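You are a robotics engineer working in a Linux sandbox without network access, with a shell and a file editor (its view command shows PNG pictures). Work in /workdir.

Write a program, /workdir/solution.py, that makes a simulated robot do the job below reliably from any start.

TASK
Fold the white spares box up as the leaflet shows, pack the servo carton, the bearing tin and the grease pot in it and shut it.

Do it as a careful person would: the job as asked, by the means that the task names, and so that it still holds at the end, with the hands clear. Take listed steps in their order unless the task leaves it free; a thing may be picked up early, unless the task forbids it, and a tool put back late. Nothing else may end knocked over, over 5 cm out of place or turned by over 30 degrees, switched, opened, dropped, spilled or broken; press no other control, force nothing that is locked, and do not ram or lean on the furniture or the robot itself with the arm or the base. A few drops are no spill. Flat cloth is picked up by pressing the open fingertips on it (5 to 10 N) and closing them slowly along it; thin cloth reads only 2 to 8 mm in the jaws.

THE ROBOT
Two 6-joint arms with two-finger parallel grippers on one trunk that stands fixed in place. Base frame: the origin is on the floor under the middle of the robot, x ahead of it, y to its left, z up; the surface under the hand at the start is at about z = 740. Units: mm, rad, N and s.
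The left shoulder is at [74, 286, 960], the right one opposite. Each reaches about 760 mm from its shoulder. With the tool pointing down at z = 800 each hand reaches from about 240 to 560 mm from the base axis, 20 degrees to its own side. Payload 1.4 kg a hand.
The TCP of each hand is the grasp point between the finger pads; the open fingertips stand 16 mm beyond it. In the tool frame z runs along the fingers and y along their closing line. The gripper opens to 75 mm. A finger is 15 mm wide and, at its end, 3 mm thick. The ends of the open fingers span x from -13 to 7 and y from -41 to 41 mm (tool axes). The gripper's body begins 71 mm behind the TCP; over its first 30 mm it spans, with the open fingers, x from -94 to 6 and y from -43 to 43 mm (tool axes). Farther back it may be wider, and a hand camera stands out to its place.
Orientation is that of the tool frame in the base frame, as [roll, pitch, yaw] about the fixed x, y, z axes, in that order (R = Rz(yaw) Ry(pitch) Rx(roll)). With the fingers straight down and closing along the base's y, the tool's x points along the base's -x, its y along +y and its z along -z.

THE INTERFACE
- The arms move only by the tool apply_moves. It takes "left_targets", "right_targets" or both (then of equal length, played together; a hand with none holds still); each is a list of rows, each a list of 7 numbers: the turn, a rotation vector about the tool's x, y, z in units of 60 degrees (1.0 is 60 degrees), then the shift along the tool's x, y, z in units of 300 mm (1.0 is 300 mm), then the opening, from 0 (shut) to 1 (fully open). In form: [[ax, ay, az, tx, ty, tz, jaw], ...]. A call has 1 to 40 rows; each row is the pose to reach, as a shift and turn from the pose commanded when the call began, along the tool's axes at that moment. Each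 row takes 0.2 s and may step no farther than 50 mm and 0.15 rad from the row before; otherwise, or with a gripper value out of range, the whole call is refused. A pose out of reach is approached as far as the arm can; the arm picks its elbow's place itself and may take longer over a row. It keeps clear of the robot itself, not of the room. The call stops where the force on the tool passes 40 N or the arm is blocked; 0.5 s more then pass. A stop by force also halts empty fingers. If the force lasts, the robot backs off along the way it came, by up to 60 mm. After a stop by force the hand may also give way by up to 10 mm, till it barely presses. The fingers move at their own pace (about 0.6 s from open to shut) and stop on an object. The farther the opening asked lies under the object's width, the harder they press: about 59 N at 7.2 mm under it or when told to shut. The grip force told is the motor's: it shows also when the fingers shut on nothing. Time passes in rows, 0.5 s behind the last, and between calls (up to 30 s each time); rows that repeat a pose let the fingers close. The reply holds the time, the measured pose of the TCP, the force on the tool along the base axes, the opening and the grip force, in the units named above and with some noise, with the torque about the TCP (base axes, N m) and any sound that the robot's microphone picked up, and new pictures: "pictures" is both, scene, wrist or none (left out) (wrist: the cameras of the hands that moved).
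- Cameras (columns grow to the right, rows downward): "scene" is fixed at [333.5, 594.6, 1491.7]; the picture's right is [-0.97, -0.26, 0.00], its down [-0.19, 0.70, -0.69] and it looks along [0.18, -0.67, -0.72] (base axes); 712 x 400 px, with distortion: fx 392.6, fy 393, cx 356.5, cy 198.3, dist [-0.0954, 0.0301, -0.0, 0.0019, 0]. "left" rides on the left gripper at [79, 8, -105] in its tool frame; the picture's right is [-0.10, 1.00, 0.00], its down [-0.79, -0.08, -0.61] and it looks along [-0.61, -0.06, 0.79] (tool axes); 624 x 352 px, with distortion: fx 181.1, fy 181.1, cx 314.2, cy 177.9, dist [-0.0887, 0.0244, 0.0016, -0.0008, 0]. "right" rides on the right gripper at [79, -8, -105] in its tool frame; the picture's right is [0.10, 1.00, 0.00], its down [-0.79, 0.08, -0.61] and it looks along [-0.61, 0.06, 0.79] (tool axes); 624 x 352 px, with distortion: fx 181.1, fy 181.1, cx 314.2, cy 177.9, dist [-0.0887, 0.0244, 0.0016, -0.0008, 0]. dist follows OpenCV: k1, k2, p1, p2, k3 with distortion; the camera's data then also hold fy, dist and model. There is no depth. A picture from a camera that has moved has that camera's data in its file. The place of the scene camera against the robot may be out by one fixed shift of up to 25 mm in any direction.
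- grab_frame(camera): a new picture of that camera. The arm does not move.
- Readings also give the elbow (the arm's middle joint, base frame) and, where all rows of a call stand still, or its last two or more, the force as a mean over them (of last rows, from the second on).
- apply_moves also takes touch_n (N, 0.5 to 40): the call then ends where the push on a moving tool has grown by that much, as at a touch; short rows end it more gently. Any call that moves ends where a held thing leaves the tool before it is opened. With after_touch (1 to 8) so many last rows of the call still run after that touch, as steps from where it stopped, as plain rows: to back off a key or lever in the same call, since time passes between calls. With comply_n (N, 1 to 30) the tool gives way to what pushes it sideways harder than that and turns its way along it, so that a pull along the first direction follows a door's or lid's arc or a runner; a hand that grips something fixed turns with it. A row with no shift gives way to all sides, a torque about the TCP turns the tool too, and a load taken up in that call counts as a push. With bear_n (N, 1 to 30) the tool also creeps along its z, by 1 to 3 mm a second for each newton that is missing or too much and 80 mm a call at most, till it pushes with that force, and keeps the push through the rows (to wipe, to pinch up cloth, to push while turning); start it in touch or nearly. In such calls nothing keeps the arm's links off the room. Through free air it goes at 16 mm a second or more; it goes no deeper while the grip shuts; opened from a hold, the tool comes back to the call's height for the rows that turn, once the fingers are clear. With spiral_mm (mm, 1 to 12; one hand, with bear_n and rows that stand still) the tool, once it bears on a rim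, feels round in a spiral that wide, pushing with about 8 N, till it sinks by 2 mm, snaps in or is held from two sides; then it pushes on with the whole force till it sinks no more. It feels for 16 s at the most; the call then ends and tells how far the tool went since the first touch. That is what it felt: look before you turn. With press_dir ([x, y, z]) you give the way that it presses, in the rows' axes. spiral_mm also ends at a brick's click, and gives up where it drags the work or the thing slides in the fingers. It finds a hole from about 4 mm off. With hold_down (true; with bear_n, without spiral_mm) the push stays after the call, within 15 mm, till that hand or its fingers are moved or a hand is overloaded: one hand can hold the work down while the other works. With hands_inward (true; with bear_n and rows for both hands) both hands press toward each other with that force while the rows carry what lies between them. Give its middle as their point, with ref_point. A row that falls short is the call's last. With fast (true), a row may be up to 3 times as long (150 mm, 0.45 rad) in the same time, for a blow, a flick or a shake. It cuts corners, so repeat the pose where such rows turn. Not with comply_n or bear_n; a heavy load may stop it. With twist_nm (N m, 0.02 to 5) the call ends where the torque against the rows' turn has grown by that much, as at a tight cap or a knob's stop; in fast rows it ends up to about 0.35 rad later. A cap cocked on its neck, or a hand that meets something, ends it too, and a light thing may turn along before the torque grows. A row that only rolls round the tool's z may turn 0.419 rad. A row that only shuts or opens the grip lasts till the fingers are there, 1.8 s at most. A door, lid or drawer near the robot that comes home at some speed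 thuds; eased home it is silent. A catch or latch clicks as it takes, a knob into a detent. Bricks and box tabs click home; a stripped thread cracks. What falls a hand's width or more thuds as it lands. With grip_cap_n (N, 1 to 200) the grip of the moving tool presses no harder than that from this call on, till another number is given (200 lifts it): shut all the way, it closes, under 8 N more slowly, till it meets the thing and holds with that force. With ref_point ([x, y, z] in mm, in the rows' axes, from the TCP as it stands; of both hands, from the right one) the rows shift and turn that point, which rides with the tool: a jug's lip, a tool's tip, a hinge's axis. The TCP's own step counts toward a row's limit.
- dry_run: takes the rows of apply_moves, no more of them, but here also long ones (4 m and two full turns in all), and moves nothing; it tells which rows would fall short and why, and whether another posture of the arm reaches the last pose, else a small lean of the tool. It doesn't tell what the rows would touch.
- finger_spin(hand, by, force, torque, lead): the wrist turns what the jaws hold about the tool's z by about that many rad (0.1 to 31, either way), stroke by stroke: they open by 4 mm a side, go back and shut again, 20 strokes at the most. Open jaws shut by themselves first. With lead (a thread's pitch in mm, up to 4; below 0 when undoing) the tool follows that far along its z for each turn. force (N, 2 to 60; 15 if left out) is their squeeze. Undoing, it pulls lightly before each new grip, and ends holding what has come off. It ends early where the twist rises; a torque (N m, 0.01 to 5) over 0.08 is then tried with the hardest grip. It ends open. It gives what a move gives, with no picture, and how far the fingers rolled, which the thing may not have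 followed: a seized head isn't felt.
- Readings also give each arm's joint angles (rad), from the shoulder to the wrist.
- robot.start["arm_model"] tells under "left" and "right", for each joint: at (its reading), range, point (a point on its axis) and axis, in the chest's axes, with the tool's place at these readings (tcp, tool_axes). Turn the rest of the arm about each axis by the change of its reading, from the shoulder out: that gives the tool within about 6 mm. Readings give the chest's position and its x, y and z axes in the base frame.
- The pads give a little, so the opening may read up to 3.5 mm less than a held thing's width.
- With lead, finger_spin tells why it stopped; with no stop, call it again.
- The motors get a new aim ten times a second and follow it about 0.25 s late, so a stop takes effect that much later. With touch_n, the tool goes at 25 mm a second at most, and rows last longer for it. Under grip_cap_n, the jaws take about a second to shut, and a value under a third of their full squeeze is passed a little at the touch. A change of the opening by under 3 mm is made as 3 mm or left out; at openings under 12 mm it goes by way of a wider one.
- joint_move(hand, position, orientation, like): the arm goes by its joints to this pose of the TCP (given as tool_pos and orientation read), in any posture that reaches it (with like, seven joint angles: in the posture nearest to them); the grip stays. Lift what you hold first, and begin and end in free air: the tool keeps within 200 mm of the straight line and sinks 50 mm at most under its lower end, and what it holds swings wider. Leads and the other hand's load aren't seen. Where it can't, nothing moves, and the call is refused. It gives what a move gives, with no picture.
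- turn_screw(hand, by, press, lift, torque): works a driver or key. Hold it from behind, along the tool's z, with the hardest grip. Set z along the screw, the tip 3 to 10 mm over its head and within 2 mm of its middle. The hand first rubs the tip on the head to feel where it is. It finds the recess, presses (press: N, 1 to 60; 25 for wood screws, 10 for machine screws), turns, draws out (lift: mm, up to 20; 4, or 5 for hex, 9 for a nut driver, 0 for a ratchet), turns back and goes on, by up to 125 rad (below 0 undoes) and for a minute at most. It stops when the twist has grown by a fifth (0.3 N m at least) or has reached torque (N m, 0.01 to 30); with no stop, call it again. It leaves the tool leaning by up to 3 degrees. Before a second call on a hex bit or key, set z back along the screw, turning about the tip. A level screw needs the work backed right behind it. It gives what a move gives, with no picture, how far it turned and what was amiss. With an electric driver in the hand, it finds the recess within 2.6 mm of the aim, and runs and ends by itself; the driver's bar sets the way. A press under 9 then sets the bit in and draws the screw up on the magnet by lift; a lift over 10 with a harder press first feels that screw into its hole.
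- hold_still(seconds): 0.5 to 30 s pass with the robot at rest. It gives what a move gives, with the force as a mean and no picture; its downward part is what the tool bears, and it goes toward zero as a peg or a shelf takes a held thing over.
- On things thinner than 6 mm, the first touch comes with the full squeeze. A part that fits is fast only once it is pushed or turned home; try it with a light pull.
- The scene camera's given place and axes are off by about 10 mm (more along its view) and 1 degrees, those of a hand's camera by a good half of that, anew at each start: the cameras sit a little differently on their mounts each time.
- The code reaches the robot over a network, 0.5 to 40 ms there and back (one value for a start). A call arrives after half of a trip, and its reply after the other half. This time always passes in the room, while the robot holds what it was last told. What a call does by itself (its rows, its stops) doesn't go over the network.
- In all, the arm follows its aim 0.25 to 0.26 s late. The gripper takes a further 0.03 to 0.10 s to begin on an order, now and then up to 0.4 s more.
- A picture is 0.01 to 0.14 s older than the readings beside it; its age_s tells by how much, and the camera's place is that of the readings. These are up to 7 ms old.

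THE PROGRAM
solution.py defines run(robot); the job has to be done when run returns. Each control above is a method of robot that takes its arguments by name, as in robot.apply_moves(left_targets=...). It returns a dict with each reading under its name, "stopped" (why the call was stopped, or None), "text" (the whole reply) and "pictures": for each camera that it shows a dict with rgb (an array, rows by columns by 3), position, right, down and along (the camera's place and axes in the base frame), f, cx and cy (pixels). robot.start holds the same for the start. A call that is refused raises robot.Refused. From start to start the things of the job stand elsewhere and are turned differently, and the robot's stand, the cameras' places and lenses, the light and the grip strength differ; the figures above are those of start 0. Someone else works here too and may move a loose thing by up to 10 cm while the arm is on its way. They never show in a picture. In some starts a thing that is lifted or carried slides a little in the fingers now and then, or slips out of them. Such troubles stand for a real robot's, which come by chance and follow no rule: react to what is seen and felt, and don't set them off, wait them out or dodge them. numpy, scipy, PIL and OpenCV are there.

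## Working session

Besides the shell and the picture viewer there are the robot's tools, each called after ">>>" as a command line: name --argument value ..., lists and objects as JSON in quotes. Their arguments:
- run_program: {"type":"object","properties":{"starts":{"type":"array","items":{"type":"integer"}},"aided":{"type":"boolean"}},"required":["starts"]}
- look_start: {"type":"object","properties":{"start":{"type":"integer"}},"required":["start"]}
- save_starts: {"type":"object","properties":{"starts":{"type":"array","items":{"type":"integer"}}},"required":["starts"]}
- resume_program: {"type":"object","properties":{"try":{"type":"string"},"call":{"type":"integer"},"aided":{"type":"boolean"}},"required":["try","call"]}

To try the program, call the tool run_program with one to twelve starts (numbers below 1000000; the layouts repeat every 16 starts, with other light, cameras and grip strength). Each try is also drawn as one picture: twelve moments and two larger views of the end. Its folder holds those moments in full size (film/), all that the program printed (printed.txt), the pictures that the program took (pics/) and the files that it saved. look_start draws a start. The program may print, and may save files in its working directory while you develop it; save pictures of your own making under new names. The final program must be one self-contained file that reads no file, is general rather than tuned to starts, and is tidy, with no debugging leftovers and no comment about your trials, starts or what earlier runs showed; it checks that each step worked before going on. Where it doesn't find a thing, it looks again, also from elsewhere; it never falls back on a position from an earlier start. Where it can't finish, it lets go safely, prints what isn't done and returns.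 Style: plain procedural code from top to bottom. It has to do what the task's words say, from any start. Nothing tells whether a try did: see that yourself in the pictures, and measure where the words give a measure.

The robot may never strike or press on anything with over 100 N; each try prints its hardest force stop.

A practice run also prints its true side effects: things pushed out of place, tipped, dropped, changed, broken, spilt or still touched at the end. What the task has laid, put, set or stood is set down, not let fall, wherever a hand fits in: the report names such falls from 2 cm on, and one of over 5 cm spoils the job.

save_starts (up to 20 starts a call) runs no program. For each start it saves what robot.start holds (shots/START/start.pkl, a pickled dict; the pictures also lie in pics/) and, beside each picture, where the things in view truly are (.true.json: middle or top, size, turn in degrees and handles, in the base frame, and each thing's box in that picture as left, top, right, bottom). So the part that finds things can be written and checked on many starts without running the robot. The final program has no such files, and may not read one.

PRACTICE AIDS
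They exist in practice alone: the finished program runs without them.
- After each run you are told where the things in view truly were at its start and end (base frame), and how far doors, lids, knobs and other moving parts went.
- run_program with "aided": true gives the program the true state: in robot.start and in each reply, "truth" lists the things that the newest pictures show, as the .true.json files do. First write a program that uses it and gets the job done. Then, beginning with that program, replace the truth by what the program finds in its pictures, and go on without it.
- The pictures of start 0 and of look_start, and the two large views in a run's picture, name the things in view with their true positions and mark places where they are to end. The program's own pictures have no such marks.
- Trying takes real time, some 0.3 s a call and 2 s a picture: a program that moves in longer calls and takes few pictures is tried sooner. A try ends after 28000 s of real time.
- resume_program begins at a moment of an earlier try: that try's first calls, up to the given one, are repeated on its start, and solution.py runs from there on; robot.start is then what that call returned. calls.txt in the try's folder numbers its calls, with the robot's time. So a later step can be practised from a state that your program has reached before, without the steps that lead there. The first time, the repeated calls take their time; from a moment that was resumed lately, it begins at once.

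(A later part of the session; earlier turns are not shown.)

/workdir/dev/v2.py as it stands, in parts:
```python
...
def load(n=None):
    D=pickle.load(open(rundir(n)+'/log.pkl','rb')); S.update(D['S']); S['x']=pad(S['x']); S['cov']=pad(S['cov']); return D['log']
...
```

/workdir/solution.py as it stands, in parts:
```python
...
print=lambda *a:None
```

```bash
cd /workdir; for s in 7 11; do echo "== $s"; awk '/CK pack the parts/{f=1} f{print; n++} n>30{exit}' runs/065_start$s/out.txt | cut -c1-150; done; echo; awk '/CK pack the parts/{f=1} f{print}' runs/064_start3/out.txt | cut -c1-150
```

```text
== 7
CK pack the parts 589
  hooked | lid=18
  pinched j2.2 -3,-3,-1 | B=89 box=429,-12,-79,0 flap=108 lid=20
  pinched j2.1 1,0,-4 | flap=101
  twisted | box=428,-14,-78,0 flap=120 lid=18 W+=87 W-=82
  90,26 -5,0,5 j2.3 1,2,0 j2.2 | box=428,-15,-78,0 flap=123 lid=23
  92,36 -5,0,6 j2.3 1,2,0 j2.2 | lid=35 W+=89 W-=84
  93,43 -5,0,6 j2.3 1,2,1 j2.2 | box=427,-15,-78,0 lid=43
  92,50 -5,0,7 j2.2 1,1,0 j2.2 | lid=50 W-=86
  91,54 -4,0,7 j2.2 1,1,0 j2.2 | box=428,-15,-78,0 lid=53
  rivals [(176, 1237), (255, 1194)]
OBS t987 757/1294 err -1,-1,-1  | B=44 box=378,-17,-78,0 flap=101 lid=26 W+=51 W-=50
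OBS t1017 739/1242 err 0,-2,0 lid+3 | box=424,-6,-79,0
  hooked | box=425,-6,-79,0 I=97 lid=36 W-=56
  pinched j0.0 -6,-9,-3 | lid=26 W-=50
TROUBLE the fingers did not get a wing [('shut_box', 1873), ('tuck_wings', 1823)] | 
OBS t1047 778/1243 err 0,-1,0 lid+4 | box=425,-7,-79,0
  hooked | lid=36 W-=55
!! stopped stopped in row 5 (left hand): the held thing left the tool; the commanded pose is now the 
  pinched j0.0 -1,-8,-2 | lid=26 W-=50
TROUBLE the fingers did not get a wing [('shut_box', 1873), ('tuck_wings', 1823)] | 
OBS t1086 770/1264 err 1,-2,-1 W--4 | 
  hooked | box=427,-7,-79,0 lid=36 W-=57
!! stopped stopped in row 5 (left hand): the held thing left the tool; the commanded pose is now the 
  pinched j0.0 -4,-7,-2 | box=427,-7,-80,0 lid=26 W-=50
TROUBLE the fingers did not get a wing [('shut_box', 1873), ('tuck_wings', 1823)] | 
OBS t1124 758/1250 err 1,-1,0 lid+4 | T=82
  hooked | lid=35 W-=56
  pinched j0.0 -7,-10,-2 | box=427,-8,-80,0 lid=26 W-=50
TROUBLE the fingers did not get a wing [('shut_box', 1873), ('tuck_wings', 1823)] | 
OBS t1157 779/1265 err 1,-1,0 W--4 | 
== 11
CK pack the parts 678
  hooked | box=435,21,-100,0 lid=17 T=83 W+=2
  pinched j2.3 -2,-6,-2 | box=432,20,-102,0 flap=106 lid=21 W+=-1
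  pinched j2.3 1,-1,-3 | B=85 box=433,19,-102,0 flap=100
  twisted | box=430,25,-104,0 flap=131 lid=23 W+=84 W-=92
  90,26 -1,-4,2 j2.3 0,3,3 j2.3 | box=429,25,-104,0 lid=26
  92,36 -1,-3,2 j2.3 0,3,3 j2.3 | box=428,24,-103,0 lid=39 W+=86
  93,43 -2,-2,3 j2.3 0,1,3 j2.3 | box=426,23,-102,0 flap=133 lid=49 W-=90
  92,50 -2,-1,2 j2.3 -1,2,2 j2.3 | lid=58
  91,54 -2,-2,4 j2.3 -1,1,3 j2.3 | flap=131 S+=90 S-=90 W+=88
  rivals [(643, 1167), (763, 1254)]
OBS t1126 763/1254 err 1,-3,0 lid-31 W--3 T-12 I+7 B-45 VIS! | box=428,23,-102,0 flap=100 W+=50 W-=52
  hooked | B=40 box=426,24,-101,0
  pinched j0.0 -1,-3,-4 | box=426,24,-102,0
TROUBLE the fingers did not get a wing [('shut_box', 1873), ('tuck_wings', 1823)] | 
OBS t1159 712/1214 err 0,-3,0 lid-30 VIS! | box=426,25,-102,0
  hooked | box=423,25,-101,0 lid=26
  pinched j0.0 -2,-9,-3 | 
TROUBLE the fingers did not get a wing [('shut_box', 1873), ('tuck_wings', 1823)] | 
OBS t1192 701/1210 err 1,-2,-1 lid+7 B-4 | 
  hooked | box=420,26,-101,0 lid=36 W+=57
  pinched j0.0 -1,-9,-4 | W+=50
TROUBLE the fingers did not get a wing [('shut_box', 1873), ('tuck_wings', 1823)] | 
OBS t1225 728/1239 err 2,-1,0 lid-7 | B=43 I=96
  hooked | box=418,27,-100,0 lid=34 W+=56
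  pinched j0.0 -2,-10,-2 | W+=50
TROUBLE the fingers did not get a wing [('shut_box', 1873), ('tuck_wings', 1823)] | 
OBS t1259 705/1233 err 2,-1,-1 lid-5 | 
OBS t1284 701/1235 err 1,-1,0  | box=434,12,-100,0 lid=28
  hooked | box=434,12,-99,0 I=98 lid=37 W+=55
  pinched j0.0 -1,-10,-3 | W+=50

CK pack the parts 563
  hooked | box=435,17,-99,0 lid=17 W+=2
  pinched j2.3 -4,-6,-3 | box=430,15,-102,0 flap=112 lid=19 W+=-1
  pinched j2.3 1,-1,-2 | B=87 box=431,15,-102,0 flap=101
  twisted | B=84 box=428,20,-104,0 flap=133 lid=21 W+=83 W-=92
  90,26 -2,-6,0 j2.3 1,1,2 j2.3 | box=427,20,-103,0 lid=28 W+=85
  92,36 -2,-4,1 j2.3 2,1,2 j2.3 | box=426,19,-102,0 lid=42
  93,43 -3,-2,1 j2.3 1,1,3 j2.3 | box=425,18,-102,0 lid=52 W+=87 W-=90
  92,50 -2,-3,2 j2.3 1,0,4 j2.3 | BE+=107 box=425,17,-102,0 lid=58
  91,54 -2,-1,5 j2.3 0,3,6 j2.3 | BE+=112 box=429,16,-102,0 flap=129
  rivals [(854, 1272), (582, 1132)]
OBS t985 854/1272 err 0,-2,0 T-14 I+8 | BE+=100 box=434,17,-100,0 flap=101 W-=87
  150 -2,-9,-11 | B=86 box=444,12,-100,0 lid=74
  157 -3,-8,-11 | box=445,12,-100,0 lid=79
  165 -3,-8,-11 | B=88 lid=85
  172 -3,-11,-12 | B=91 lid=89
  178 -3,-11,-10 | lid=93
  pressed -2,-47,47 | box=446,11,-100,0
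OBS t1019 835/1134 err -1,-2,0 lid-3 T-14 I+8 BE-+5 BE++3 | BE+=94 BE-=94
CK shut the lid 609
DONE | 
END wall 1021 cpu 37 clock 1022 B=90 BE+=93 BE-=93 flap=101 F=89 FE+=89 FE-=89 I=95 lid=92 S+=89 S-=89 T=83 W+=87 W-=87
```

```bash
cd /workdir; for s in 0 2 1 7; do echo "== $s"; awk '/CK crease the top/{f=1} f{print} /CK lock/{exit}' runs/065_start$s/out.txt | cut -c1-130 | grep -v "^  miss" ; done
```

```text
== 0
CK crease the top of the front 302
  -6,-61,19 j24.1 g2 | box=403,24,20,0 I=62 S-=90 T=95
  -5,-67,14 j12.9 g25 | box=404,24,20,0 I=103 S-=88 T=71
  -9,-70,5 j8.4 g42 | box=404,22,20,1 F=90 I=109
  -9,-70,6 j8.4 g42 | 
  rivals [(683, 1013), (390, 935)]
OBS t520 683/1013 err -1,1,0 T+3 I-7 | box=403,25,20,0
CK roll the front over 334
  -7,-69,58 | 
  -8,-70,59 | 
  -9,-70,59 | 
OBS t535 686/1031 err 0,1,0 I-6 | 
  -7,-70,58 | 
  -8,-70,59 | 
  -9,-70,59 | 
OBS t548 668/1027 err 0,1,0 I-6 | 
  -8,-71,57 | 
  -8,-72,58 | I=107
  -9,-72,59 | box=403,26,20,0
OBS t561 685/1035 err 0,0,0 I-5 | 
CK lock the tabs 364
== 2
CK crease the top of the front 310
!! stopped stopped in row 3 (right hand): the held thing left the tool; the commanded pose is now the
!! stopped stopped in row 3 (right hand): the held thing left the tool; the commanded pose is now the
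  -5,-61,18 j25.0 g2 | box=408,31,15,0 I=59
  -5,-67,10 j8.6 g41 | box=408,34,15,1 F=90 I=108 T=72
  -4,-69,10 j8.6 g41 | 
  rivals [(477, 1101), (472, 1031)]
OBS t545 472/1031 err 1,1,0 T+3 FE+-8 S+-12 FE--9 S--11 BE++10 VIS! | box=413,15,15,0 F=53 FE+=83 FE-=83 I=58 S-=85 T=54
!! stopped stopped in row 3 (right hand): the held thing left the tool; the commanded pose is now the
  -6,-60,17 j26.1 g1 | box=415,18,15,0 S+=88 S-=88 T=69
  -8,-70,2 j8.6 g42 | box=414,18,15,0 F=90 FE+=90 FE-=90 I=109 T=71
  -7,-70,3 j8.6 g41 | 
  rivals [(648, 1059), (612, 948)]
OBS t589 612/948 err 1,0,1 T-25 FE+-5 I+16 FE--6 S--3 VIS! | box=414,16,15,0
CK roll the front over 387
  -8,-70,55 | 
  -7,-70,55 | 
  -8,-70,55 | 
OBS t603 678/1047 err 1,-1,1  | 
  -7,-71,55 | 
  -6,-70,55 | I=107
  -8,-71,54 | 
OBS t616 675/1039 err 0,-1,1  | 
  -10,-71,54 | 
  -10,-71,54 | 
  -10,-72,54 | 
OBS t629 681/1049 err 0,-1,1  | 
CK lock the tabs 417
== 1
CK crease the top of the front 318
!! stopped stopped in row 3 (right hand): the held thing left the tool; the commanded pose is now the
  -8,-62,20 j24.6 g4 | I=58
  -7,-69,11 j9.5 g42 | box=414,61,19,0 I=109 T=70
  -6,-69,10 j8.5 g39 | box=414,60,19,1 I=107 T=73
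  rivals [(678, 1041), (457, 962)]
OBS t564 678/1041 err -1,-1,0  | box=414,59,19,0 I=103 T=76
CK roll the front over 351
!! heard click, click
  -8,-70,54 | I=98 T=81
  -8,-70,53 | 
  -9,-70,52 | I=93 T=86
OBS t579 686/1052 err -1,-1,0 T-14 I+8 | 
CK lock the tabs 361
== 7
CK crease the top of the front 345
!! stopped stopped in row 3 (right hand): the held thing left the tool; the commanded pose is now the
!! stopped stopped in row 3 (right hand): the held thing left the tool; the commanded pose is now the
  -8,-63,18 j26.3 g2 | I=56
  -8,-70,6 j8.5 g40 | box=417,39,17,1 I=108 T=72
  -8,-71,6 j8.5 g40 | 
  rivals [(655, 1032), (457, 967)]
OBS t585 655/1032 err -1,-1,0  | box=417,38,17,0 I=103 T=76
CK roll the front over 380
!! heard click, click
  -8,-70,53 | I=98 T=81
  -8,-70,53 | 
  -9,-69,52 | I=93 T=86
OBS t600 663/1043 err 0,-1,0 T-14 I+8 | 
CK lock the tabs 390
```

```bash
cd /workdir/dev; cat > tabs.py <<'E'
import pickle,sys,numpy as np,glob
def w(d): return np.array([np.cos(np.radians(d)),np.sin(np.radians(d))])
for run in sys.argv[1:]:
    L=pickle.load(open(glob.glob('../runs/*%s/log.pkl'%run)[0],'rb'))['log']; print(run); T={}; last=None; n=0
    for e in L:
        r=e.get('reply')
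        if not r: continue
        for t in r.get('truth',[]):
            if 'now' in t: T[t['name'][17:]]=t['now']
        if e['tag'] and e['tag'][:4] in('roll','lock') and T.get('inner wall',0)+T.get('wall top',0)>150:
            F,Tt,I=T['front wall'],T['wall top'],T['inner wall']
            p=np.array([-74.1,1.5])+np.array([-1,1])*(50.9*w(F)+7*w(F+Tt)+52*w(F+Tt+I))
            s='F%.1f T%.1f I%.1f tab %.2f %.2f'%(F,Tt,I,*p)
            h='right' if r['right_opening']<r['left_opening'] or r['right_tool_pos'][2]<r['left_tool_pos'][2] else 'left'
            h='right' if r['right_tool_pos'][2]<r['left_tool_pos'][2] else 'left'
            if s!=last and n<16: print('  ',e['tag'][:4],e['kind'],s,'j%.1f g%.0f z%.0f'%(r[h+'_opening'],r[h+'_grip_force'],r[h+'_tool_pos'][2]-756),'S%.1f,%.1f FE%.1f,%.1f'%(T['left side'],T['right side'],T['left front ear'],T['right front ear']),r.get('heard') or ''); n+=1
            last=s
E
python tabs.py 065_start0 065_start2 065_start1 065_start7
```

```text
065_start0
   roll move F88.5 T92.0 I59.3 tab -42.28 7.38 j0.0 g46 z8 S89.3,89.3 FE89.5,89.5 
   roll move F88.5 T92.5 I58.7 tab -42.20 7.36 j28.0 g2 z19 S89.4,89.4 FE89.5,89.5 
   roll move F88.7 T95.4 I62.0 tab -47.21 4.35 j24.1 g2 z19 S89.8,89.8 FE89.6,89.6 
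   roll move F88.8 T96.5 I63.0 tab -48.97 3.43 j24.5 g3 z13 S90.0,90.0 FE89.5,89.5 
   roll move F89.4 T71.2 I102.7 tab -61.96 3.08 j12.9 g25 z14 S88.2,88.3 FE89.6,89.6 
   roll move F89.8 T69.7 I108.5 tab -65.91 2.88 j26.2 g0 z4 S88.3,88.3 FE89.8,89.8 
   roll move F90.0 T70.8 I109.4 tab -67.67 2.70 j8.4 g42 z5 S88.4,88.4 FE89.6,89.6 
   roll move F90.0 T70.9 I109.3 tab -67.67 2.69 j8.4 g42 z4 S88.4,88.4 FE89.6,89.6 
   roll move F89.9 T70.9 I109.3 tab -67.67 2.70 j8.4 g42 z5 S88.4,88.4 FE89.6,89.6 
   roll move F89.8 T69.6 I108.9 tab -66.18 2.89 j30.4 g0 z5 S88.4,88.4 FE89.6,89.6 
   roll move F89.8 T69.6 I108.8 tab -66.09 2.89 j30.4 g0 z84 S88.3,88.3 FE89.6,89.6 Traceback (most recent call last):
  File "/workdir/dev/tabs.py", line 14, in <module>
    h='right' if r['right_opening']<r['left_opening'] or r['right_tool_pos'][2]<r['left_tool_pos'][2] else 'left'
                 ~^^^^^^^^^^^^^^^^^
KeyError: 'right_opening'
```

```bash
cd /workdir/dev; sed -i "s/        if not r: continue/        if not r or 'right_opening' not in r:\n            for t in (r or {}).get('truth',[]):\n                if 'now' in t: T[t['name'][17:]]=t['now']\n            continue/" tabs.py; python tabs.py 065_start0 065_start2 065_start1 065_start7 064_start3| cut -c1-75 | awk '!/T[89][0-9].. I[56]/'
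```

```text
065_start0
   roll move F89.4 T71.2 I102.7 tab -61.96 3.08 j12.9 g25 z14 S88.2,88.3 FE
   roll move F89.8 T69.7 I108.5 tab -65.91 2.88 j26.2 g0 z4 S88.3,88.3 FE89
   roll move F90.0 T70.8 I109.4 tab -67.67 2.70 j8.4 g42 z5 S88.4,88.4 FE89
   roll move F90.0 T70.9 I109.3 tab -67.67 2.69 j8.4 g42 z4 S88.4,88.4 FE89
   roll move F89.9 T70.9 I109.3 tab -67.67 2.70 j8.4 g42 z5 S88.4,88.4 FE89
   roll move F89.8 T69.6 I108.9 tab -66.18 2.89 j30.4 g0 z5 S88.4,88.4 FE89
   roll move F89.8 T69.6 I108.8 tab -66.09 2.89 j30.4 g0 z84 S88.3,88.3 FE8
   lock move F89.8 T69.8 I108.6 tab -66.08 2.87 j0.0 g43 z57 S88.3,88.3 FE8
   lock move F89.8 T70.0 I108.2 tab -65.89 2.85 j0.0 g44 z56 S88.3,88.3 FE8
   lock move F89.8 T70.2 I108.0 tab -65.89 2.83 j0.0 g43 z54 S88.3,88.3 FE8
   lock move F89.7 T69.9 I108.1 tab -65.72 2.88 j0.0 g44 z77 S88.3,88.3 FE8
   lock move F89.7 T70.0 I108.0 tab -65.71 2.87 j0.0 g45 z57 S88.3,88.3 FE8
065_start2
   roll move F89.9 T72.2 I108.0 tab -67.62 2.55 j8.6 g41 z12 S88.4,88.4 FE8
   roll move F89.9 T72.5 I107.7 tab -67.61 2.52 j8.6 g41 z9 S88.4,88.4 FE89
   roll move F87.9 T68.8 I86.5 tab -46.09 8.72 j30.0 g2 z8 S88.2,88.3 FE89.
   roll move F87.9 T68.3 I87.0 tab -46.11 8.78 j29.6 g2 z84 S88.2,88.3 FE89
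   roll move F88.3 T59.7 I92.6 tab -44.15 10.78 j0.0 g40 z13 S86.7,86.7 FE8
   roll move F88.2 T64.2 I89.2 tab -44.76 9.88 j0.0 g40 z6 S87.1,87.1 FE89.
   roll move F88.2 T65.7 I87.9 tab -44.84 9.63 j26.9 g1 z21 S87.2,87.2 FE89
   roll move F88.3 T69.1 I87.6 tab -47.17 7.94 j26.1 g1 z19 S87.6,87.6 FE89
   roll move F88.4 T73.0 I87.4 tab -50.08 6.13 j26.1 g0 z5 S87.9,87.9 FE89.
   roll move F90.0 T70.8 I109.4 tab -67.67 2.70 j8.6 g42 z4 S88.4,88.4 FE89
   roll move F90.0 T70.9 I109.3 tab -67.67 2.69 j8.6 g41 z2 S88.4,88.4 FE89
065_start1
   roll move F89.8 T69.5 I109.1 tab -66.28 2.89 j9.5 g42 z14 S88.3,88.3 FE8
   roll move F89.9 T72.8 I107.4 tab -67.60 2.48 j8.5 g39 z10 S88.4,88.4 FE8
   roll move F89.6 T76.2 I102.8 tab -66.40 2.13 j29.5 g0 z10 S88.5,88.5 FE8
   roll move F89.6 T76.4 I102.6 tab -66.39 2.11 j0.0 g40 z82 S88.5,88.5 FE8
   lock move F89.5 T80.9 I98.2 tab -66.37 1.58 j0.0 g35 z55 S88.8,88.8 FE89
   lock move F89.5 T81.3 I97.8 tab -66.36 1.53 j0.0 g36 z52 S88.8,88.8 FE89
   lock move F89.5 T86.2 I93.0 tab -66.38 0.94 j0.0 g36 z49 S89.0,89.0 FE89
   lock move F89.4 T86.7 I92.5 tab -66.38 0.89 j0.0 g36 z90 S89.0,89.0 FE89
065_start7
   roll move F89.9 T71.9 I108.3 tab -67.63 2.59 j8.5 g40 z9 S88.4,88.4 FE89
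   roll move F89.9 T72.1 I108.1 tab -67.62 2.56 j8.5 g40 z6 S88.4,88.4 FE89
   roll move F89.9 T72.2 I108.1 tab -67.71 2.55 j8.5 g40 z9 S88.4,88.4 FE89
   roll move F89.6 T75.7 I103.3 tab -66.41 2.19 j29.5 g0 z8 S88.5,88.5 FE89
   roll move F89.6 T75.9 I103.0 tab -66.32 2.17 j0.0 g42 z82 S88.5,88.5 FE8
   lock move F89.5 T80.8 I98.2 tab -66.28 1.60 j0.0 g40 z55 S88.8,88.8 FE89
   lock move F89.5 T81.4 I97.7 tab -66.36 1.52 j0.0 g41 z53 S88.8,88.8 FE89
   lock move F89.5 T86.1 I93.1 tab -66.39 0.95 j0.0 g41 z50 S89.0,89.0 FE89
   lock move F89.4 T86.6 I92.6 tab -66.38 0.90 j0.0 g41 z82 S89.0,89.0 FE89
064_start3
   roll move F89.8 T75.5 I104.8 tab -67.60 2.18 j8.7 g40 z11 S89.2,88.6 FE8
   roll move F89.8 T75.9 I104.4 tab -67.59 2.13 j8.7 g40 z8 S89.2,88.6 FE89
   roll move F89.8 T76.0 I104.4 tab -67.67 2.12 j8.7 g41 z11 S89.1,88.6 FE8
   roll move F89.6 T77.2 I101.8 tab -66.37 2.01 j29.6 g0 z6 S89.1,88.6 FE89
   lock move F89.5 T80.9 I98.2 tab -66.37 1.58 j0.0 g42 z56 S89.1,88.8 FE89
   lock move F89.5 T86.1 I93.1 tab -66.39 0.95 j0.0 g42 z50 S89.1,89.0 FE89
   lock move F89.4 T86.4 I92.8 tab -66.38 0.93 j0.0 g42 z84 S89.1,89.0 FE89
```

```bash
cd /workdir/dev; cat > ser.py <<'E'
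# ser.py RUN tagprefix first count names...: truth time series of moves within a tag
import pickle,sys,numpy as np,glob
N={'S-':'left side','S+':'right side','FE-':'left front ear','FE+':'right front ear','BE-':'left back ear','BE+':'right back ear','F':'front wall','T':'wall top','I':'inner wall','B':'back wall','lid':'lid','flap':'lid flap','W-':'left lid wing','W+':'right lid wing'}
L=pickle.load(open(glob.glob('../runs/*%s/log.pkl'%sys.argv[1])[0],'rb'))['log']; T={}; i=0; box=''
for n,e in enumerate(L):
    r=e.get('reply')
    if not r: continue
    seen=set()
    for t in r.get('truth',[]):
        if 'now' in t: T[t['name'][17:]]=t['now']; seen.add(t['name'][17:])
        if t['name']=='white spares box': box='%.0f,%.0f,%.0f,%.0f'%(*t['centre'][:2],t['yaw'],t['tilt'])
    if e['tag'] and e['tag'].startswith(sys.argv[2]):
        if int(sys.argv[3])<=i<int(sys.argv[3])+int(sys.argv[4]):
            o=' '.join('%s%.0f%s'%(k,T[N[k]],'' if N[k] in seen else '?') for k in sys.argv[5:])
            if 'right_opening' in r: o+=' j%.0f,%.0f z%.0f,%.0f'%(r['left_opening'],r['right_opening'],r['left_tool_pos'][2]-756,r['right_tool_pos'][2]-756)
            print(i,e['kind'][0],'t%.0f'%r.get('clock',0),box,o)
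        i+=1
E
for r in 065_start7 065_start11 064_start3; do echo $r; python ser.py $r shut 12 12 B lid flap W- W+ BE- BE+ S- S+; done
```

```text
065_start7
12 m t963 429,-12,-80,0 B89 lid20 flap101 W-0 W+0 BE-100 BE+99 S-89 S+89 j2,54 z157,207
13 m t965 429,-12,-80,0 B88 lid20 flap101 W-0 W+0 BE-100 BE+99 S-89 S+89 j2,54 z157,160
14 m t968 429,-12,-79,0 B88 lid20 flap101 W-0 W+-0 BE-100 BE+99 S-89 S+89 j2,2 z157,157
15 m t972 428,-14,-78,0 B88 lid18 flap120 W-82 W+87 BE-100 BE+99 S-89 S+89 j2,2 z148,147
16 m t973 428,-15,-78,0 B88? lid23 flap123 W-83 W+88 BE-100 BE+99 S-89 S+89 j2,2 z140,139
17 m t975 428,-15,-78,0 B88? lid35 flap123 W-84 W+89 BE-100? BE+99 S-89 S+89 j2,2 z122,121
18 m t976 427,-15,-78,0 B88? lid43 flap123 W-84 W+89 BE-100? BE+99 S-89 S+89 j2,2 z108,108
19 m t978 427,-15,-78,0 B88? lid50 flap123 W-86 W+89 BE-100? BE+99 S-89 S+89 j2,2 z96,96
20 m t978 428,-15,-78,0 B88? lid53 flap123 W-86 W+89 BE-100? BE+99 S-89 S+89 j2,2 z90,90
21 m t979 428,-15,-79,0 B88? lid53 flap124 W-86 W+88 BE-100? BE+99 S-89 S+89 j2,2 z90,90
22 m t981 431,-17,-79,0 B88? lid53 flap124 W-86 W+86 BE-100? BE+99 S-88 S+89 j14,14 z92,91
23 m t984 378,-17,-78,0 B88? lid26 flap102 W-50 W+51 BE-99 BE+99 S-89 S+89 j14,14 z188,191
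065_start11
12 m t1102 432,20,-102,0 B85 lid22 flap100 W-0 W+-1 BE-100 BE+100 S-89 S+89 j55,2 z209,154
13 m t1103 432,20,-102,0 B85 lid22 flap100 W-0 W+-1 BE-100 BE+100 S-89 S+89 j55,2 z163,154
14 m t1106 433,19,-102,0 B85 lid22 flap100 W-0 W+-1 BE-100 BE+100 S-89 S+89 j2,2 z160,154
15 m t1111 430,25,-104,0 B85? lid23 flap131 W-92 W+84 BE-100 BE+100 S-89 S+89 j2,2 z150,147
16 m t1112 429,25,-104,0 B85? lid26 flap131 W-92 W+85 BE-100 BE+100 S-89 S+89 j2,2 z143,139
17 m t1114 428,24,-103,0 B85? lid39 flap132 W-92 W+86 BE-100 BE+100 S-89 S+89 j2,2 z127,121
18 m t1115 426,23,-102,0 B85? lid49 flap133 W-90 W+87 BE-100? BE+100? S-89 S+89 j2,2 z112,106
19 m t1116 426,23,-102,0 B85? lid58 flap133 W-90 W+87 BE-100? BE+100? S-89 S+89 j2,2 z100,94
20 m t1117 426,23,-102,0 B85? lid58 flap131 W-90 W+88 BE-100? BE+100? S-90 S+90 j2,2 z96,90
21 m t1118 427,23,-102,0 B85? lid58 flap131 W-90 W+88 BE-100? BE+100? S-90 S+90 j2,2 z96,90
22 m t1120 428,23,-102,0 B85? lid58? flap131? W-52 W+50 BE-100 BE+100 S-89 S+89 j14,14 z92,86
23 m t1122 428,23,-102,0 B85? lid58? flap131? W-52 W+50 BE-100 BE+100 S-89 S+89 j14,14 z192,189
064_start3
12 m t961 430,15,-101,0 B87 lid20 flap101 W-0 W+-1 BE-99 BE+99 S-89 S+89 j55,2 z209,156
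13 m t962 430,15,-101,0 B87 lid20 flap101 W-0 W+-1 BE-99 BE+99 S-89 S+89 j55,2 z161,156
14 m t965 431,15,-102,0 B87 lid20 flap101 W-1 W+-1 BE-99 BE+99 S-89 S+89 j2,2 z159,156
15 m t970 428,20,-104,0 B84 lid21 flap133 W-92 W+83 BE-99 BE+99 S-89 S+89 j2,2 z150,147
16 m t971 427,20,-103,0 B84? lid28 flap133 W-92 W+85 BE-99 BE+99 S-89 S+89 j2,2 z141,138
17 m t973 426,19,-102,0 B84? lid42 flap133 W-91 W+86 BE-99 BE+99 S-89 S+89 j2,2 z123,120
18 m t974 425,18,-102,0 B84? lid52 flap134 W-90 W+87 BE-99? BE+99 S-89 S+89 j2,2 z109,106
19 m t975 425,17,-102,0 B84? lid58 flap133 W-90 W+88 BE-99? BE+107 S-90 S+90 j2,2 z97,94
20 m t976 429,16,-102,0 B84? lid58 flap129 W-90 W+88 BE-99? BE+112 S-90 S+90 j2,2 z93,91
21 m t977 429,16,-101,0 B84? lid58 flap129 W-90 W+88 BE-99? BE+111 S-90 S+90 j2,2 z94,91
22 m t978 434,17,-100,0 B84? lid58 flap116 W-87 W+86 BE-99? BE+100 S-90 S+89 j14,14 z88,87
23 m t981 434,17,-100,0 B84? lid58 flap101 W-87 W+86 BE-100 BE+100? S-89 S+89 j14,14 z190,190
```

```bash
cd /workdir; for s in 6 0 1; do echo "== $s"; awk '/CK fold in the ears -1/{f=1} f{print; n++} /CK crease/||n>24{exit}' runs/065_start$s/out.txt | cut -c1-130 ; done; cd dev; python ser.py 065_start6 crease 0 16 F T I FE- FE+ S- S+; cat v2.py | head -30
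```

```text
== 6
CK fold in the ears -1 279
  miss 0,-3,-5 F0,4,2 j0 | box=390,40,19,0 F=2 I=39 T=9
  miss 0,-4,0 F0,3,1 j0 | F=9 I=44 T=12
  miss 0,-2,2 F0,3,0 j0 | box=389,40,19,0 F=22 T=14
  miss 0,1,0 F0,2,1 j0 | F=42 I=41 T=12
  miss 2,-2,-2 F0,2,0 j0 | F=68 FE+=86 FE-=82 I=36 S-=74 T=10
  miss 2,-4,-1 F0,2,-1 j0 | BE+=82 F=90 FE+=90 FE-=93 I=34
OBS t477 583/912 err 0,0,0 F+7 T+7 | box=390,40,19,0 F=43 FE+=84 FE-=72 I=23 T=3
CK raise the front 296
  clamped -9,-98,42 j4.8 | F=59 FE-=78 I=11 T=12
  85 -8,-95,45 j4.5 | F=64 FE-=80
  103 -8,-89,49 j4.8 | F=75 FE+=87 FE-=84 S-=72 T=15
  122 -8,-78,51 j5.1 | F=90 FE+=91 FE-=94 T=19
  up -10,-69,52 j4.8 | F=98 FE+=143 FE-=119 I=8 T=17
OBS t507 533/969 err -2,-2,0 T+23 I-20 VIS! | F=50 FE+=84 FE-=72 I=20 S-=70 T=6
  clamped -9,-96,43 j3.3 | F=60 FE-=77 I=4 T=10
  85 -9,-92,46 j3.3 | F=68 FE-=81
  103 -9,-84,49 j3.6 | F=80 FE+=87 FE-=86 T=13
  122 -9,-75,51 j4.5 | F=93 FE+=104 FE-=99 I=7 T=18
  up -11,-66,52 j4.5 | F=100 FE+=145 FE-=126 S-=68 T=16
OBS t537 555/1091 err -1,-1,0 T+39 I-40 VIS! | F=53 FE+=84 FE-=72 I=16 T=6
  clamped -8,-96,44 j3.0 | F=61 FE-=76 I=3 T=10
  85 -7,-92,47 j3.3 | F=68 FE-=80 T=12
  103 -7,-86,50 j3.9 | F=78 FE+=86 FE-=84 I=5 T=16
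  122 -7,-76,52 j4.2 | F=92 FE+=97 FE-=98 T=19
== 0
CK fold in the ears -1 266
  miss 2,-3,-5 F0,4,2 j0 | box=393,20,21,0 F=4 I=38 T=8
  miss 2,-7,-1 F0,4,1 j0 | F=12 I=46 T=12
  miss 2,-5,0 F0,3,1 j0 | I=44
  miss 2,-1,4 F1,2,0 j0 | F=24
  miss 1,4,2 F1,1,1 j0 | F=42 I=38 T=10
  miss -1,1,-3 F1,2,1 j0 | BE+=82 F=67 FE+=84 FE-=82 I=36 S+=79
  miss -2,-3,-3 F1,2,-1 j0 | F=87 FE+=89 FE-=89 T=8
OBS t442 586/969 err 0,1,0 T+4 I-7 | F=41 FE+=78 FE-=76 I=23 T=2
CK raise the front 284
  clamped -8,-106,37 j3.1 | box=393,19,21,0 F=48 I=5 T=11
  85 -8,-102,42 j3.8 | F=56 FE+=80 I=7 T=21
  103 -8,-118,27 j5.2 | F=26 FE+=78 T=74
  122 -9,-121,22 j3.1 | F=16 I=17 T=90
  up -10,-86,55 j2.4 | F=73 FE+=85 FE-=84 I=7 T=44
OBS t471 626/969 err -1,0,0  | F=36 FE+=78 FE-=76 I=15 T=46
CK crease the top of the front 302
== 1
CK fold in the ears -1 283
  miss 2,-3,-6 F0,4,2 j0 | BE+=79 box=402,56,19,0 F=4 I=34 T=14
  miss 2,-6,0 F0,4,0 j0 | F=11 I=40 T=18
  miss 2,-2,5 F1,3,0 j0 | F=23
  miss 1,0,0 F1,2,1 j0 | F=45 FE+=79 I=34 T=16
  miss -3,-2,-2 F1,2,1 j0 | F=68 FE+=85 FE-=82 I=31 T=14
  miss -3,-1,-1 F0,2,0 j0 | F=86 FE+=89 FE-=88
OBS t488 645/967 err -1,-1,0 I-5 | F=41 FE+=77 FE-=76 I=20 T=7
CK raise the front 300
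  clamped -6,-108,34 j2.9 | F=43 I=5 T=18
  85 -6,-102,40 j3.1 | F=54 FE+=80 T=24
  103 -7,-117,25 j3.5 | F=27 FE+=77 T=72
  122 -7,-117,23 j2.9 | F=22 T=95
  up -7,-85,53 j2.7 | box=401,56,19,0 F=73 FE+=84 FE-=84 I=7 T=44
OBS t518 662/972 err 0,-1,0 T-4 I+4 | F=39 FE+=77 FE-=76 I=14 T=48
CK crease the top of the front 318
0 m t482 390,40,19,0 F43? T3 I23 FE-72 FE+84? S-74 S+83? j0,75 z86,126
1 m t485 390,40,19,0 F43? T3 I23 FE-72 FE+84? S-74 S+83? j0,75 z1,125
2 m t486 390,40,19,0 F43 T3 I23 FE-72 FE+84 S-74? S+83? j0,44 z1,106
3 m t488 390,40,19,0 F43 T3 I23 FE-72 FE+84 S-74? S+83? j0,44 z1,32
4 m t491 390,40,19,0 F59 T12 I11 FE-78 FE+84 S-74? S+83? j0,5 z1,37
5 m t492 390,40,19,0 F64 T11 I10 FE-80 FE+84 S-74? S+83? j0,4 z1,39
6 m t494 390,40,19,0 F75 T15 I10 FE-84 FE+87 S-72 S+83? j0,5 z1,41
7 m t496 390,40,19,0 F90 T19 I10 FE-94 FE+91 S-72 S+83? j0,5 z1,42
8 m t498 390,40,19,0 F98 T17 I8 FE-119 FE+143 S-71 S+83? j0,5 z1,44
9 m t499 390,40,19,0 F78 T13 I8 FE-85 FE+86 S-70 S+83? j0,4 z1,44
10 m t501 390,40,19,0 F54 T5 I18 FE-74 FE+84 S-70? S+83? j0,36 z1,38
11 m t502 390,40,19,0 F51 T6 I20 FE-73 FE+84 S-70? S+83? j0,36 z1,102
12 m t504 390,40,19,0 F50 T6 I20 FE-72 FE+84 S-70? S+83? j0,36 z85,102
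13 m t505 390,40,19,0 F50 T6 I20 FE-72 FE+84 S-70? S+83? j75,75 z125,124
14 s t0 390,40,19,0 F50 T6 I20 FE-72 FE+84 S-70? S+83?
15 s t0 390,40,19,0 F50 T6 I20 FE-72 FE+84 S-70? S+83?
# loads src/*.py into this namespace + helpers for logged runs
import sys,pickle,glob,os,time
import numpy as np,cv2
np.set_printoptions(precision=1,suppress=True,linewidth=170)
for _f in sorted(glob.glob('/workdir/src/[a-y]_*.py')): exec(compile(open(_f).read(),_f,'exec'))
note=lambda *a,**k:None
NAMES={'left side':'side-','right side':'side+','left front ear':'front ear-','right front ear':'front ear+','left back ear':'back ear-','right back ear':'back ear+','front wall':'front','wall top':'top','inner wall':'inner','back wall':'back','lid':'lid','lid flap':'flap','left lid wing':'wing-','right lid wing':'wing+'}
def tangles(tr): return {NAMES[t['name'][17:]]:t['now'] for t in tr or [] if 'now' in t and t['name'][17:] in NAMES}
def tbox(tr):
    for t in tr or []:
        if t['name']=='white spares box': return t['centre'],t['yaw'],t['tilt']
def rundir(n=None):
    ds=sorted(glob.glob('/workdir/runs/*'),key=lambda d:int(os.path.basename(d).split('_')[0]))
    return ds[-1] if n in(None,'-') else [x for x in ds if str(n) in (os.path.basename(x).lstrip('0'),os.path.basename(x).lstrip('0').split('_')[0])][0]
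def pad(x):
    if x.shape[0]==STATES: return x.copy()
    if x.ndim==1: return np.r_[x,np.zeros(6)]
    c=np.eye(STATES); c[:-6,:-6]=x; return c
def load(n=None):
    D=pickle.load(open(rundir(n)+'/log.pkl','rb')); S.update(D['S']); S['x']=pad(S['x']); S['cov']=pad(S['cov']); return D['log']
def shots(L):
    out=[]; last=None; ang={}
    for i,e in enumerate(L):
        if 'reply' in e and 'left_tool_pos' in e['reply']: last=e['reply']
        if 'reply' in e: ang.update(tangles(e['reply'].get('truth')))
        if e['kind']=='snap':
            s=dict(e['shot']); s.update(i=i,k=len(out),tag=e['tag'],x0=pad(e['x']),cov0=pad(e['cov']),truth=e['reply'].get('truth'),ang=dict(ang))
            if 'jaws' not in s: s['joints']={h:read_joints(h,last) for h in HANDS}; s['jaws']={h:last[h+'_opening'] for h in HANDS}
            s['x1']=None
            for f in L[i+1:i+5]:
```

```bash
cd /workdir/dev; cat dry2.py; cat ed.py
```

```text
# offline clearance check on src: dry2.py mirror x0 'code'
import sys,pickle,collections,glob
import numpy as np
np.set_printoptions(precision=1,suppress=True,linewidth=170)
import os
def _sub(s):
    for p in filter(None,os.environ.get('SUB','').split(';;')): s=s.replace(*p.split('=>'))
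    return s
for f in sorted(glob.glob('/workdir/src/[a-y]_*.py')): exec(compile(_sub(''.join(l if not l.rstrip().endswith('#D') else l[:len(l)-len(l.lstrip())]+'pass\n' for l in open(f))),f.split('/')[-1],'exec'))
st=pickle.load(open('/workdir/shots/8/start.pkl','rb'))
class R: start=st; Refused=KeyError
begin(R)
nop=lambda *a,**k:None
note=say=tsay=checkpoint=resync=spotted=mishap=gauge=nop
ints=lambda v:''
class DD(dict):
    def __missing__(s,k): return np.zeros(3)
S['reply']=DD(); S['robot'].hold_still=nop
def opening(h):
    f=sys._getframe(1).f_code.co_name
    if f=='carry_part': return PARTS[sys._getframe(1).f_locals['name']][1]
    return {'nip':sys._getframe(1).f_locals.get('length',0)+18,'pinch_front':9,'grasp':3}.get(f,S['jaw'][h])
def read_joints(h,r=None): return S['aim'][h]
def hand_pose(h): return aimed_pose(h)[:2]
def snap(c): return None
def find_part(s,n): return (S['parts'][n],1)
def measure(s): return True
def observe(): travel({h:[viewpoint(h)] for h in HANDS})
NM=['tip','finger','fback','body','cyl','cam','stick','j5','wrist','fore']; RAD=np.array([4,12,14,18,31,17,7,49,53,40.])
def spheres(h,q,jaw):
    tip,Rm,ax,P=forward(h,q); out=[]
    T=lambda *v:tip+Rm@vec(*v)
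    for s in(-1,1):
        out+=[(0,T(0,s*(jaw/2+1),-4)),(1,T(-10,s*(jaw/2+2),-35)),(2,T(-8,s*(jaw/2+8),-70)),(2,T(-45,s*(jaw/2+8),-68)),(2,T(-80,s*(jaw/2+8),-80))]
        out+=[(3,T(x,s*25,-105)) for x in(-12,-44,-76)]
    out+=[(4,T(-44,0,-z)) for z in(125,155,185)]
    out+=[(5,T(86,8*SIDE[h],-131))]+[(6,T(-44+130*f,8*SIDE[h]*f,-165+34*f)) for f in(.4,.6,.8)]
    out+=[(7,P[4]),(8,P[3]),(8,(P[3]+P[4])/2)]
    e=P[2]; u=unit(P[3]-e); n=np.cross(u,ax[2])
    out+=[(9,P[3]+(e-P[3])*f+n*60*f*.8) for f in(.15,.3,.45,.6)]
    return np.array([k for k,_ in out]),np.array([p for _,p in out])
def beam(h,q,jaw):
    k,p=spheres(h,q,jaw); d=np.hypot(np.maximum(p[:,0]-157,0),np.maximum(p[:,2]-875,0))-RAD[k]; d[(k==9)|(k<4)]=999
    tip,Rm=forward(h,q)[:2]; c=tip+corners((-94,6),(-65,65),(-80,-100))@Rm.T; e=np.maximum(c[:,0]-157,c[:,2]-875).min()
    return (e,h[0]+'box') if e<d.min() else (d.min(),h[0]+NM[k[d.argmin()]])
def plate(frames,name,p):
    o,A=frames[name]; l=(p-o)@A; ol=PANELS[name][3].astype(np.float32)
    d=np.array([max(0,-cv2.pointPolygonTest(ol,(float(a),float(b)),True)) for a,b in l[:,:2]])
    return np.hypot(d,l[:,2])-1.5
REP=collections.OrderedDict(); ROWS=collections.Counter(); XS=[None]
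def rec(k,v,w):
    d=REP.setdefault(S.get('tag'),{})
    if k not in d or v<d[k][0]:
        f=sys._getframe(2); ch=[]
        while f and f.f_code.co_name!='<module>':
            if f.f_code.co_name not in('play','move','travel','go','step'): ch.append('%s:%d'%(f.f_code.co_name,f.f_lineno))
            f=f.f_back
        d[k]=(v,w+('@'+'<'.join(ch[:2]) if k!='far' and v<(45 if k=='arms' else 15) else ''))
_reach=reachable
def reachable(h,p):
    r=_reach(h,p); a=np.degrees(np.linalg.norm(rotvec(r[1]@p[1].T)))
    if a>1 and sys._getframe(1).f_code.co_name!='grasp_for': rec('lean',-a,h[0])
    return r
PAN=True
def play(tracks,**o):
    fr=panel_frames(XS[0] if XS[0] is not None else S['x']); n=max(map(len,tracks.values())); ROWS[S.get('tag')]+=n+2.5
    free=sys._getframe(1).f_code.co_name=='travel'
    for i in range(n):
        for h,t in tracks.items():
            def led(q,f): return forward(h,q+wind_up(h,q,f)*1.07)[:2]
            a,b=led(S['aim'][h],S['push'][h]),led(t[i][0],t[i][2])
            rec('row',50-np.linalg.norm(b[0]-b[1][:,2]*16-a[0]+a[1][:,2]*16),h[0]+'mm'); rec('row',(.15-np.linalg.norm(rotvec(a[1].T@b[1])))*333,h[0]+'rad')
            S['aim'][h],S['jaw'][h],S['push'][h]=t[i]
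        sp={h:spheres(h,S['aim'][h],S['jaw'][h]) for h in HANDS}
        (k,p),(k2,p2)=sp['left'],sp['right']; d=np.linalg.norm(p[:,None]-p2,axis=2)-RAD[k][:,None]-RAD[k2]
        a,b=np.unravel_index(d.argmin(),d.shape); rec('arms',d.min(),NM[k[a]]+'/'+NM[k2[b]])
        def led(h):
            q=S['aim'][h]; return q+wind_up(h,q,S['push'][h])*1.07
        (k,p),(k2,p2)=[spheres(h,led(h),S['jaw'][h]) for h in HANDS]; d=np.linalg.norm(p[:,None]-p2,axis=2)-RAD[k][:,None]-RAD[k2]
        a,b=np.unravel_index(d.argmin(),d.shape); rec('arms',d.min(),'C:'+NM[k[a]]+'/'+NM[k2[b]]+'#%d/%d'%(i,n))
        if os.environ.get('V') and d.min()<45: print(S['tag'],sys._getframe(2).f_lineno,i,n,round(d.min()),NM[k[a]],NM[k2[b]],(p[a]-plan_frame()[0])@plan_frame()[1],(p2[b]-plan_frame()[0])@plan_frame()[1])
        for h,kk,pp in (('left',k,p),('right',k2,p2)):
            q=led(h); lo,hi=S['model'][h]['range'].T; m=np.minimum(q-lo,hi-q)+.05; rec('joint',100*m.min(),'C:%s%d'%(h[0],m.argmin()+1))
            a,b=beam(h,q,S['jaw'][h]); rec('beam',a,'C:'+b)
        for h in tracks:
            k,p=sp[h]; q=S['aim'][h]; lo,hi=S['model'][h]['range'].T; m=np.minimum(q-lo,hi-q); rec('joint',100*m.min(),'%s%d'%(h[0],m.argmin()+1))
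            rec('beam',*beam(h,q,S['jaw'][h]))
            d=p[:,0]+1.15*RAD[k]-.57*(p[:,2]-740); rec('far',-d.max(),h[0]+NM[k[d.argmax()]])
            d=(p[:,2]-740-RAD[k]); d[k==0]=99; rec('table',d.min(),h[0]+NM[k[d.argmin()]])
            for name in PANELS:
                if (free or PAN) and (abs(fr[name][1][2,2])<.999 or fr[name][0][2]>745):
                    d=plate(fr,name,p)-RAD[k]
                    if d.min()<(12 if free else 0) and (free or k[d.argmin()]>1): rec(h[0]+('~' if free else ':')+name,d.min(),NM[k[d.argmin()]])
def report():
    for t,d in REP.items(): print('%-11s %3.0fs'%(t,ROWS[t]*.2),' '.join('%s=%d(%s)'%(k,v,w) for k,(v,w) in d.items() if v<{'arms':int(os.environ.get('ARMS',42)),'joint':8,'beam':30,'table':5,'row':2,'far':15-far}.get(k,99)))
def setf(**k):
    for n,v in k.items():
        for c in CREASES:
            if c.rstrip('+-')==n.replace('_',' '): expect(c,v,1)
def step(tag,f,*a,after={},**k):
    if ONLY and not any(tag.startswith(o) for o in ONLY):
        after=dict({'roll':dict(front=90,top=80,inner=99),'flatten':dict(back=4),'flapnip':dict(flap=19)}.get(tag,{}),**after)
        if tag=='raise2' or tag=='raise1': S['stage']='open'
        if tag=='flatten': S['stage']='lid'
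        if tag=='turn': S['stage']='turned'; S['x'][PLACE]=S['shut place']
        if tag=='slide': S['x'][PLACE]=S['lid place']
        for n,v in after.items(): (setf(**{n:v}) if n not in CREASES else expect(n,v,1))
        for h in HANDS: p=_reach(h,viewpoint(h)); S['aim'][h]=joints_for(h,p,home_joints(h,p[0]))
        return
    S['tag']=tag; XS[0]=S['x'].copy()
    try: f(*a)
    except Trouble as e:
        import traceback; print(tag,'TROUBLE',e,[(f.name,f.lineno) for f in traceback.extract_tb(e.__traceback__)][1:])
    for n,v in after.items(): (setf(**{n:v}) if n not in CREASES else expect(n,v,1))
    XS[0]=None; S['tag']=tag+'/obs'
    try: observe()
    except Trouble as e: print(tag,'obs TROUBLE',e)
def chain():
    for side in(1,-1):
        n=panel('side',side); step('nip%d'%side,fold_side,side,after={n:19}); step('side%d'%side,fold_side,side,after={n:84}); S['x'][PLACE]=S['body place']
    step('fnip',lift_front_edge,after={'top':5,'inner':17})
    step('ears1',fold_ears,1,after={'back_ear':72}); step('ears-1',fold_ears,-1,after={'front_ear':72})
    step('front',raise_front,after={'front':42,'top':9,'inner':20,'front_ear':85,'side':88})
    step('fcrease',crease_top,after={'front':50,'top':35,'inner':24})
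    step('roll',roll_front,after={'side':89,'front_ear':90}); step('pears',press_ears,after={'back_ear':93})
    S['stage']='lid'
    step('slide',slide_box,S['lid place'],0); step('raise1',raise_lid,100,after={'back':48,'lid':0}); step('flatten',flatten_lid)
    step('flapnip',fold_flap); step('flap',fold_flap,after={'flap':98}); step('raise2',raise_lid,120,after={'back':50,'lid':10})
    step('turn',turn_box); step('pack',pack); step('tuck',tuck_wings); step('push',push_lid)
if __name__=='__main__':
    S['mirror']=m=int(sys.argv[1]); far=float(sys.argv[2]); near=float(sys.argv[3]); ONLY=sys.argv[4:]
    S['hands'],S['stage']=HANDS[::m],'body'
    depth = np.clip(near + 100, 385, 400)
    S["blank place"] = table_place(min(depth, far - 178), 30, 20)
    S["body place"] = table_place(min(float(os.environ.get('BX',396)), far - float(os.environ.get('BF',143))), 30, float(os.environ.get('BY',20)))
    S["lid place"] = table_place(min(depth, far - 140), -60, 0)
    S["shut place"] = table_place(min(420, far - 105), -10, -80)
    if os.environ.get('CAL'):
        D=pickle.load(open(glob.glob('/workdir/runs/0'+os.environ['CAL'])[0]+'/log.pkl','rb')); S['model']=D['S']['model']; S['x'][:36]=D['S']['x'][:36]
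        if os.environ.get('AT'):
            S['body place']=[e['x'][PLACE] for e in D['log'] if e['tag']=='fold up side wall -1'][0]; print(S['body place']*(1,1,57.3))
    S['x'][PLACE]=S['blank place']
    S['parts']={'grease pot':vec(400,-340,0),'bearing tin':vec(480,-370,0),'servo carton':vec(520,-290,.4)}
    for h in HANDS: p=viewpoint(h); S['aim'][h]=joints_for(h,p,home_joints(h,p[0]))
    chain(); report()
def sub(f,a,b):
    f='/workdir/'+(f if '/' in f else [x for x in ('src/a_core.py','src/b_vision.py','src/c_poses.py','src/d_ready.py','src/e_fold.py','src/f_lid.py','src/z_dbg.py') if x[4]==f][0])
    s=open(f).read(); assert s.count(a)==1,(f,s.count(a),a); open(f,'w').write(s.replace(a,b))
```

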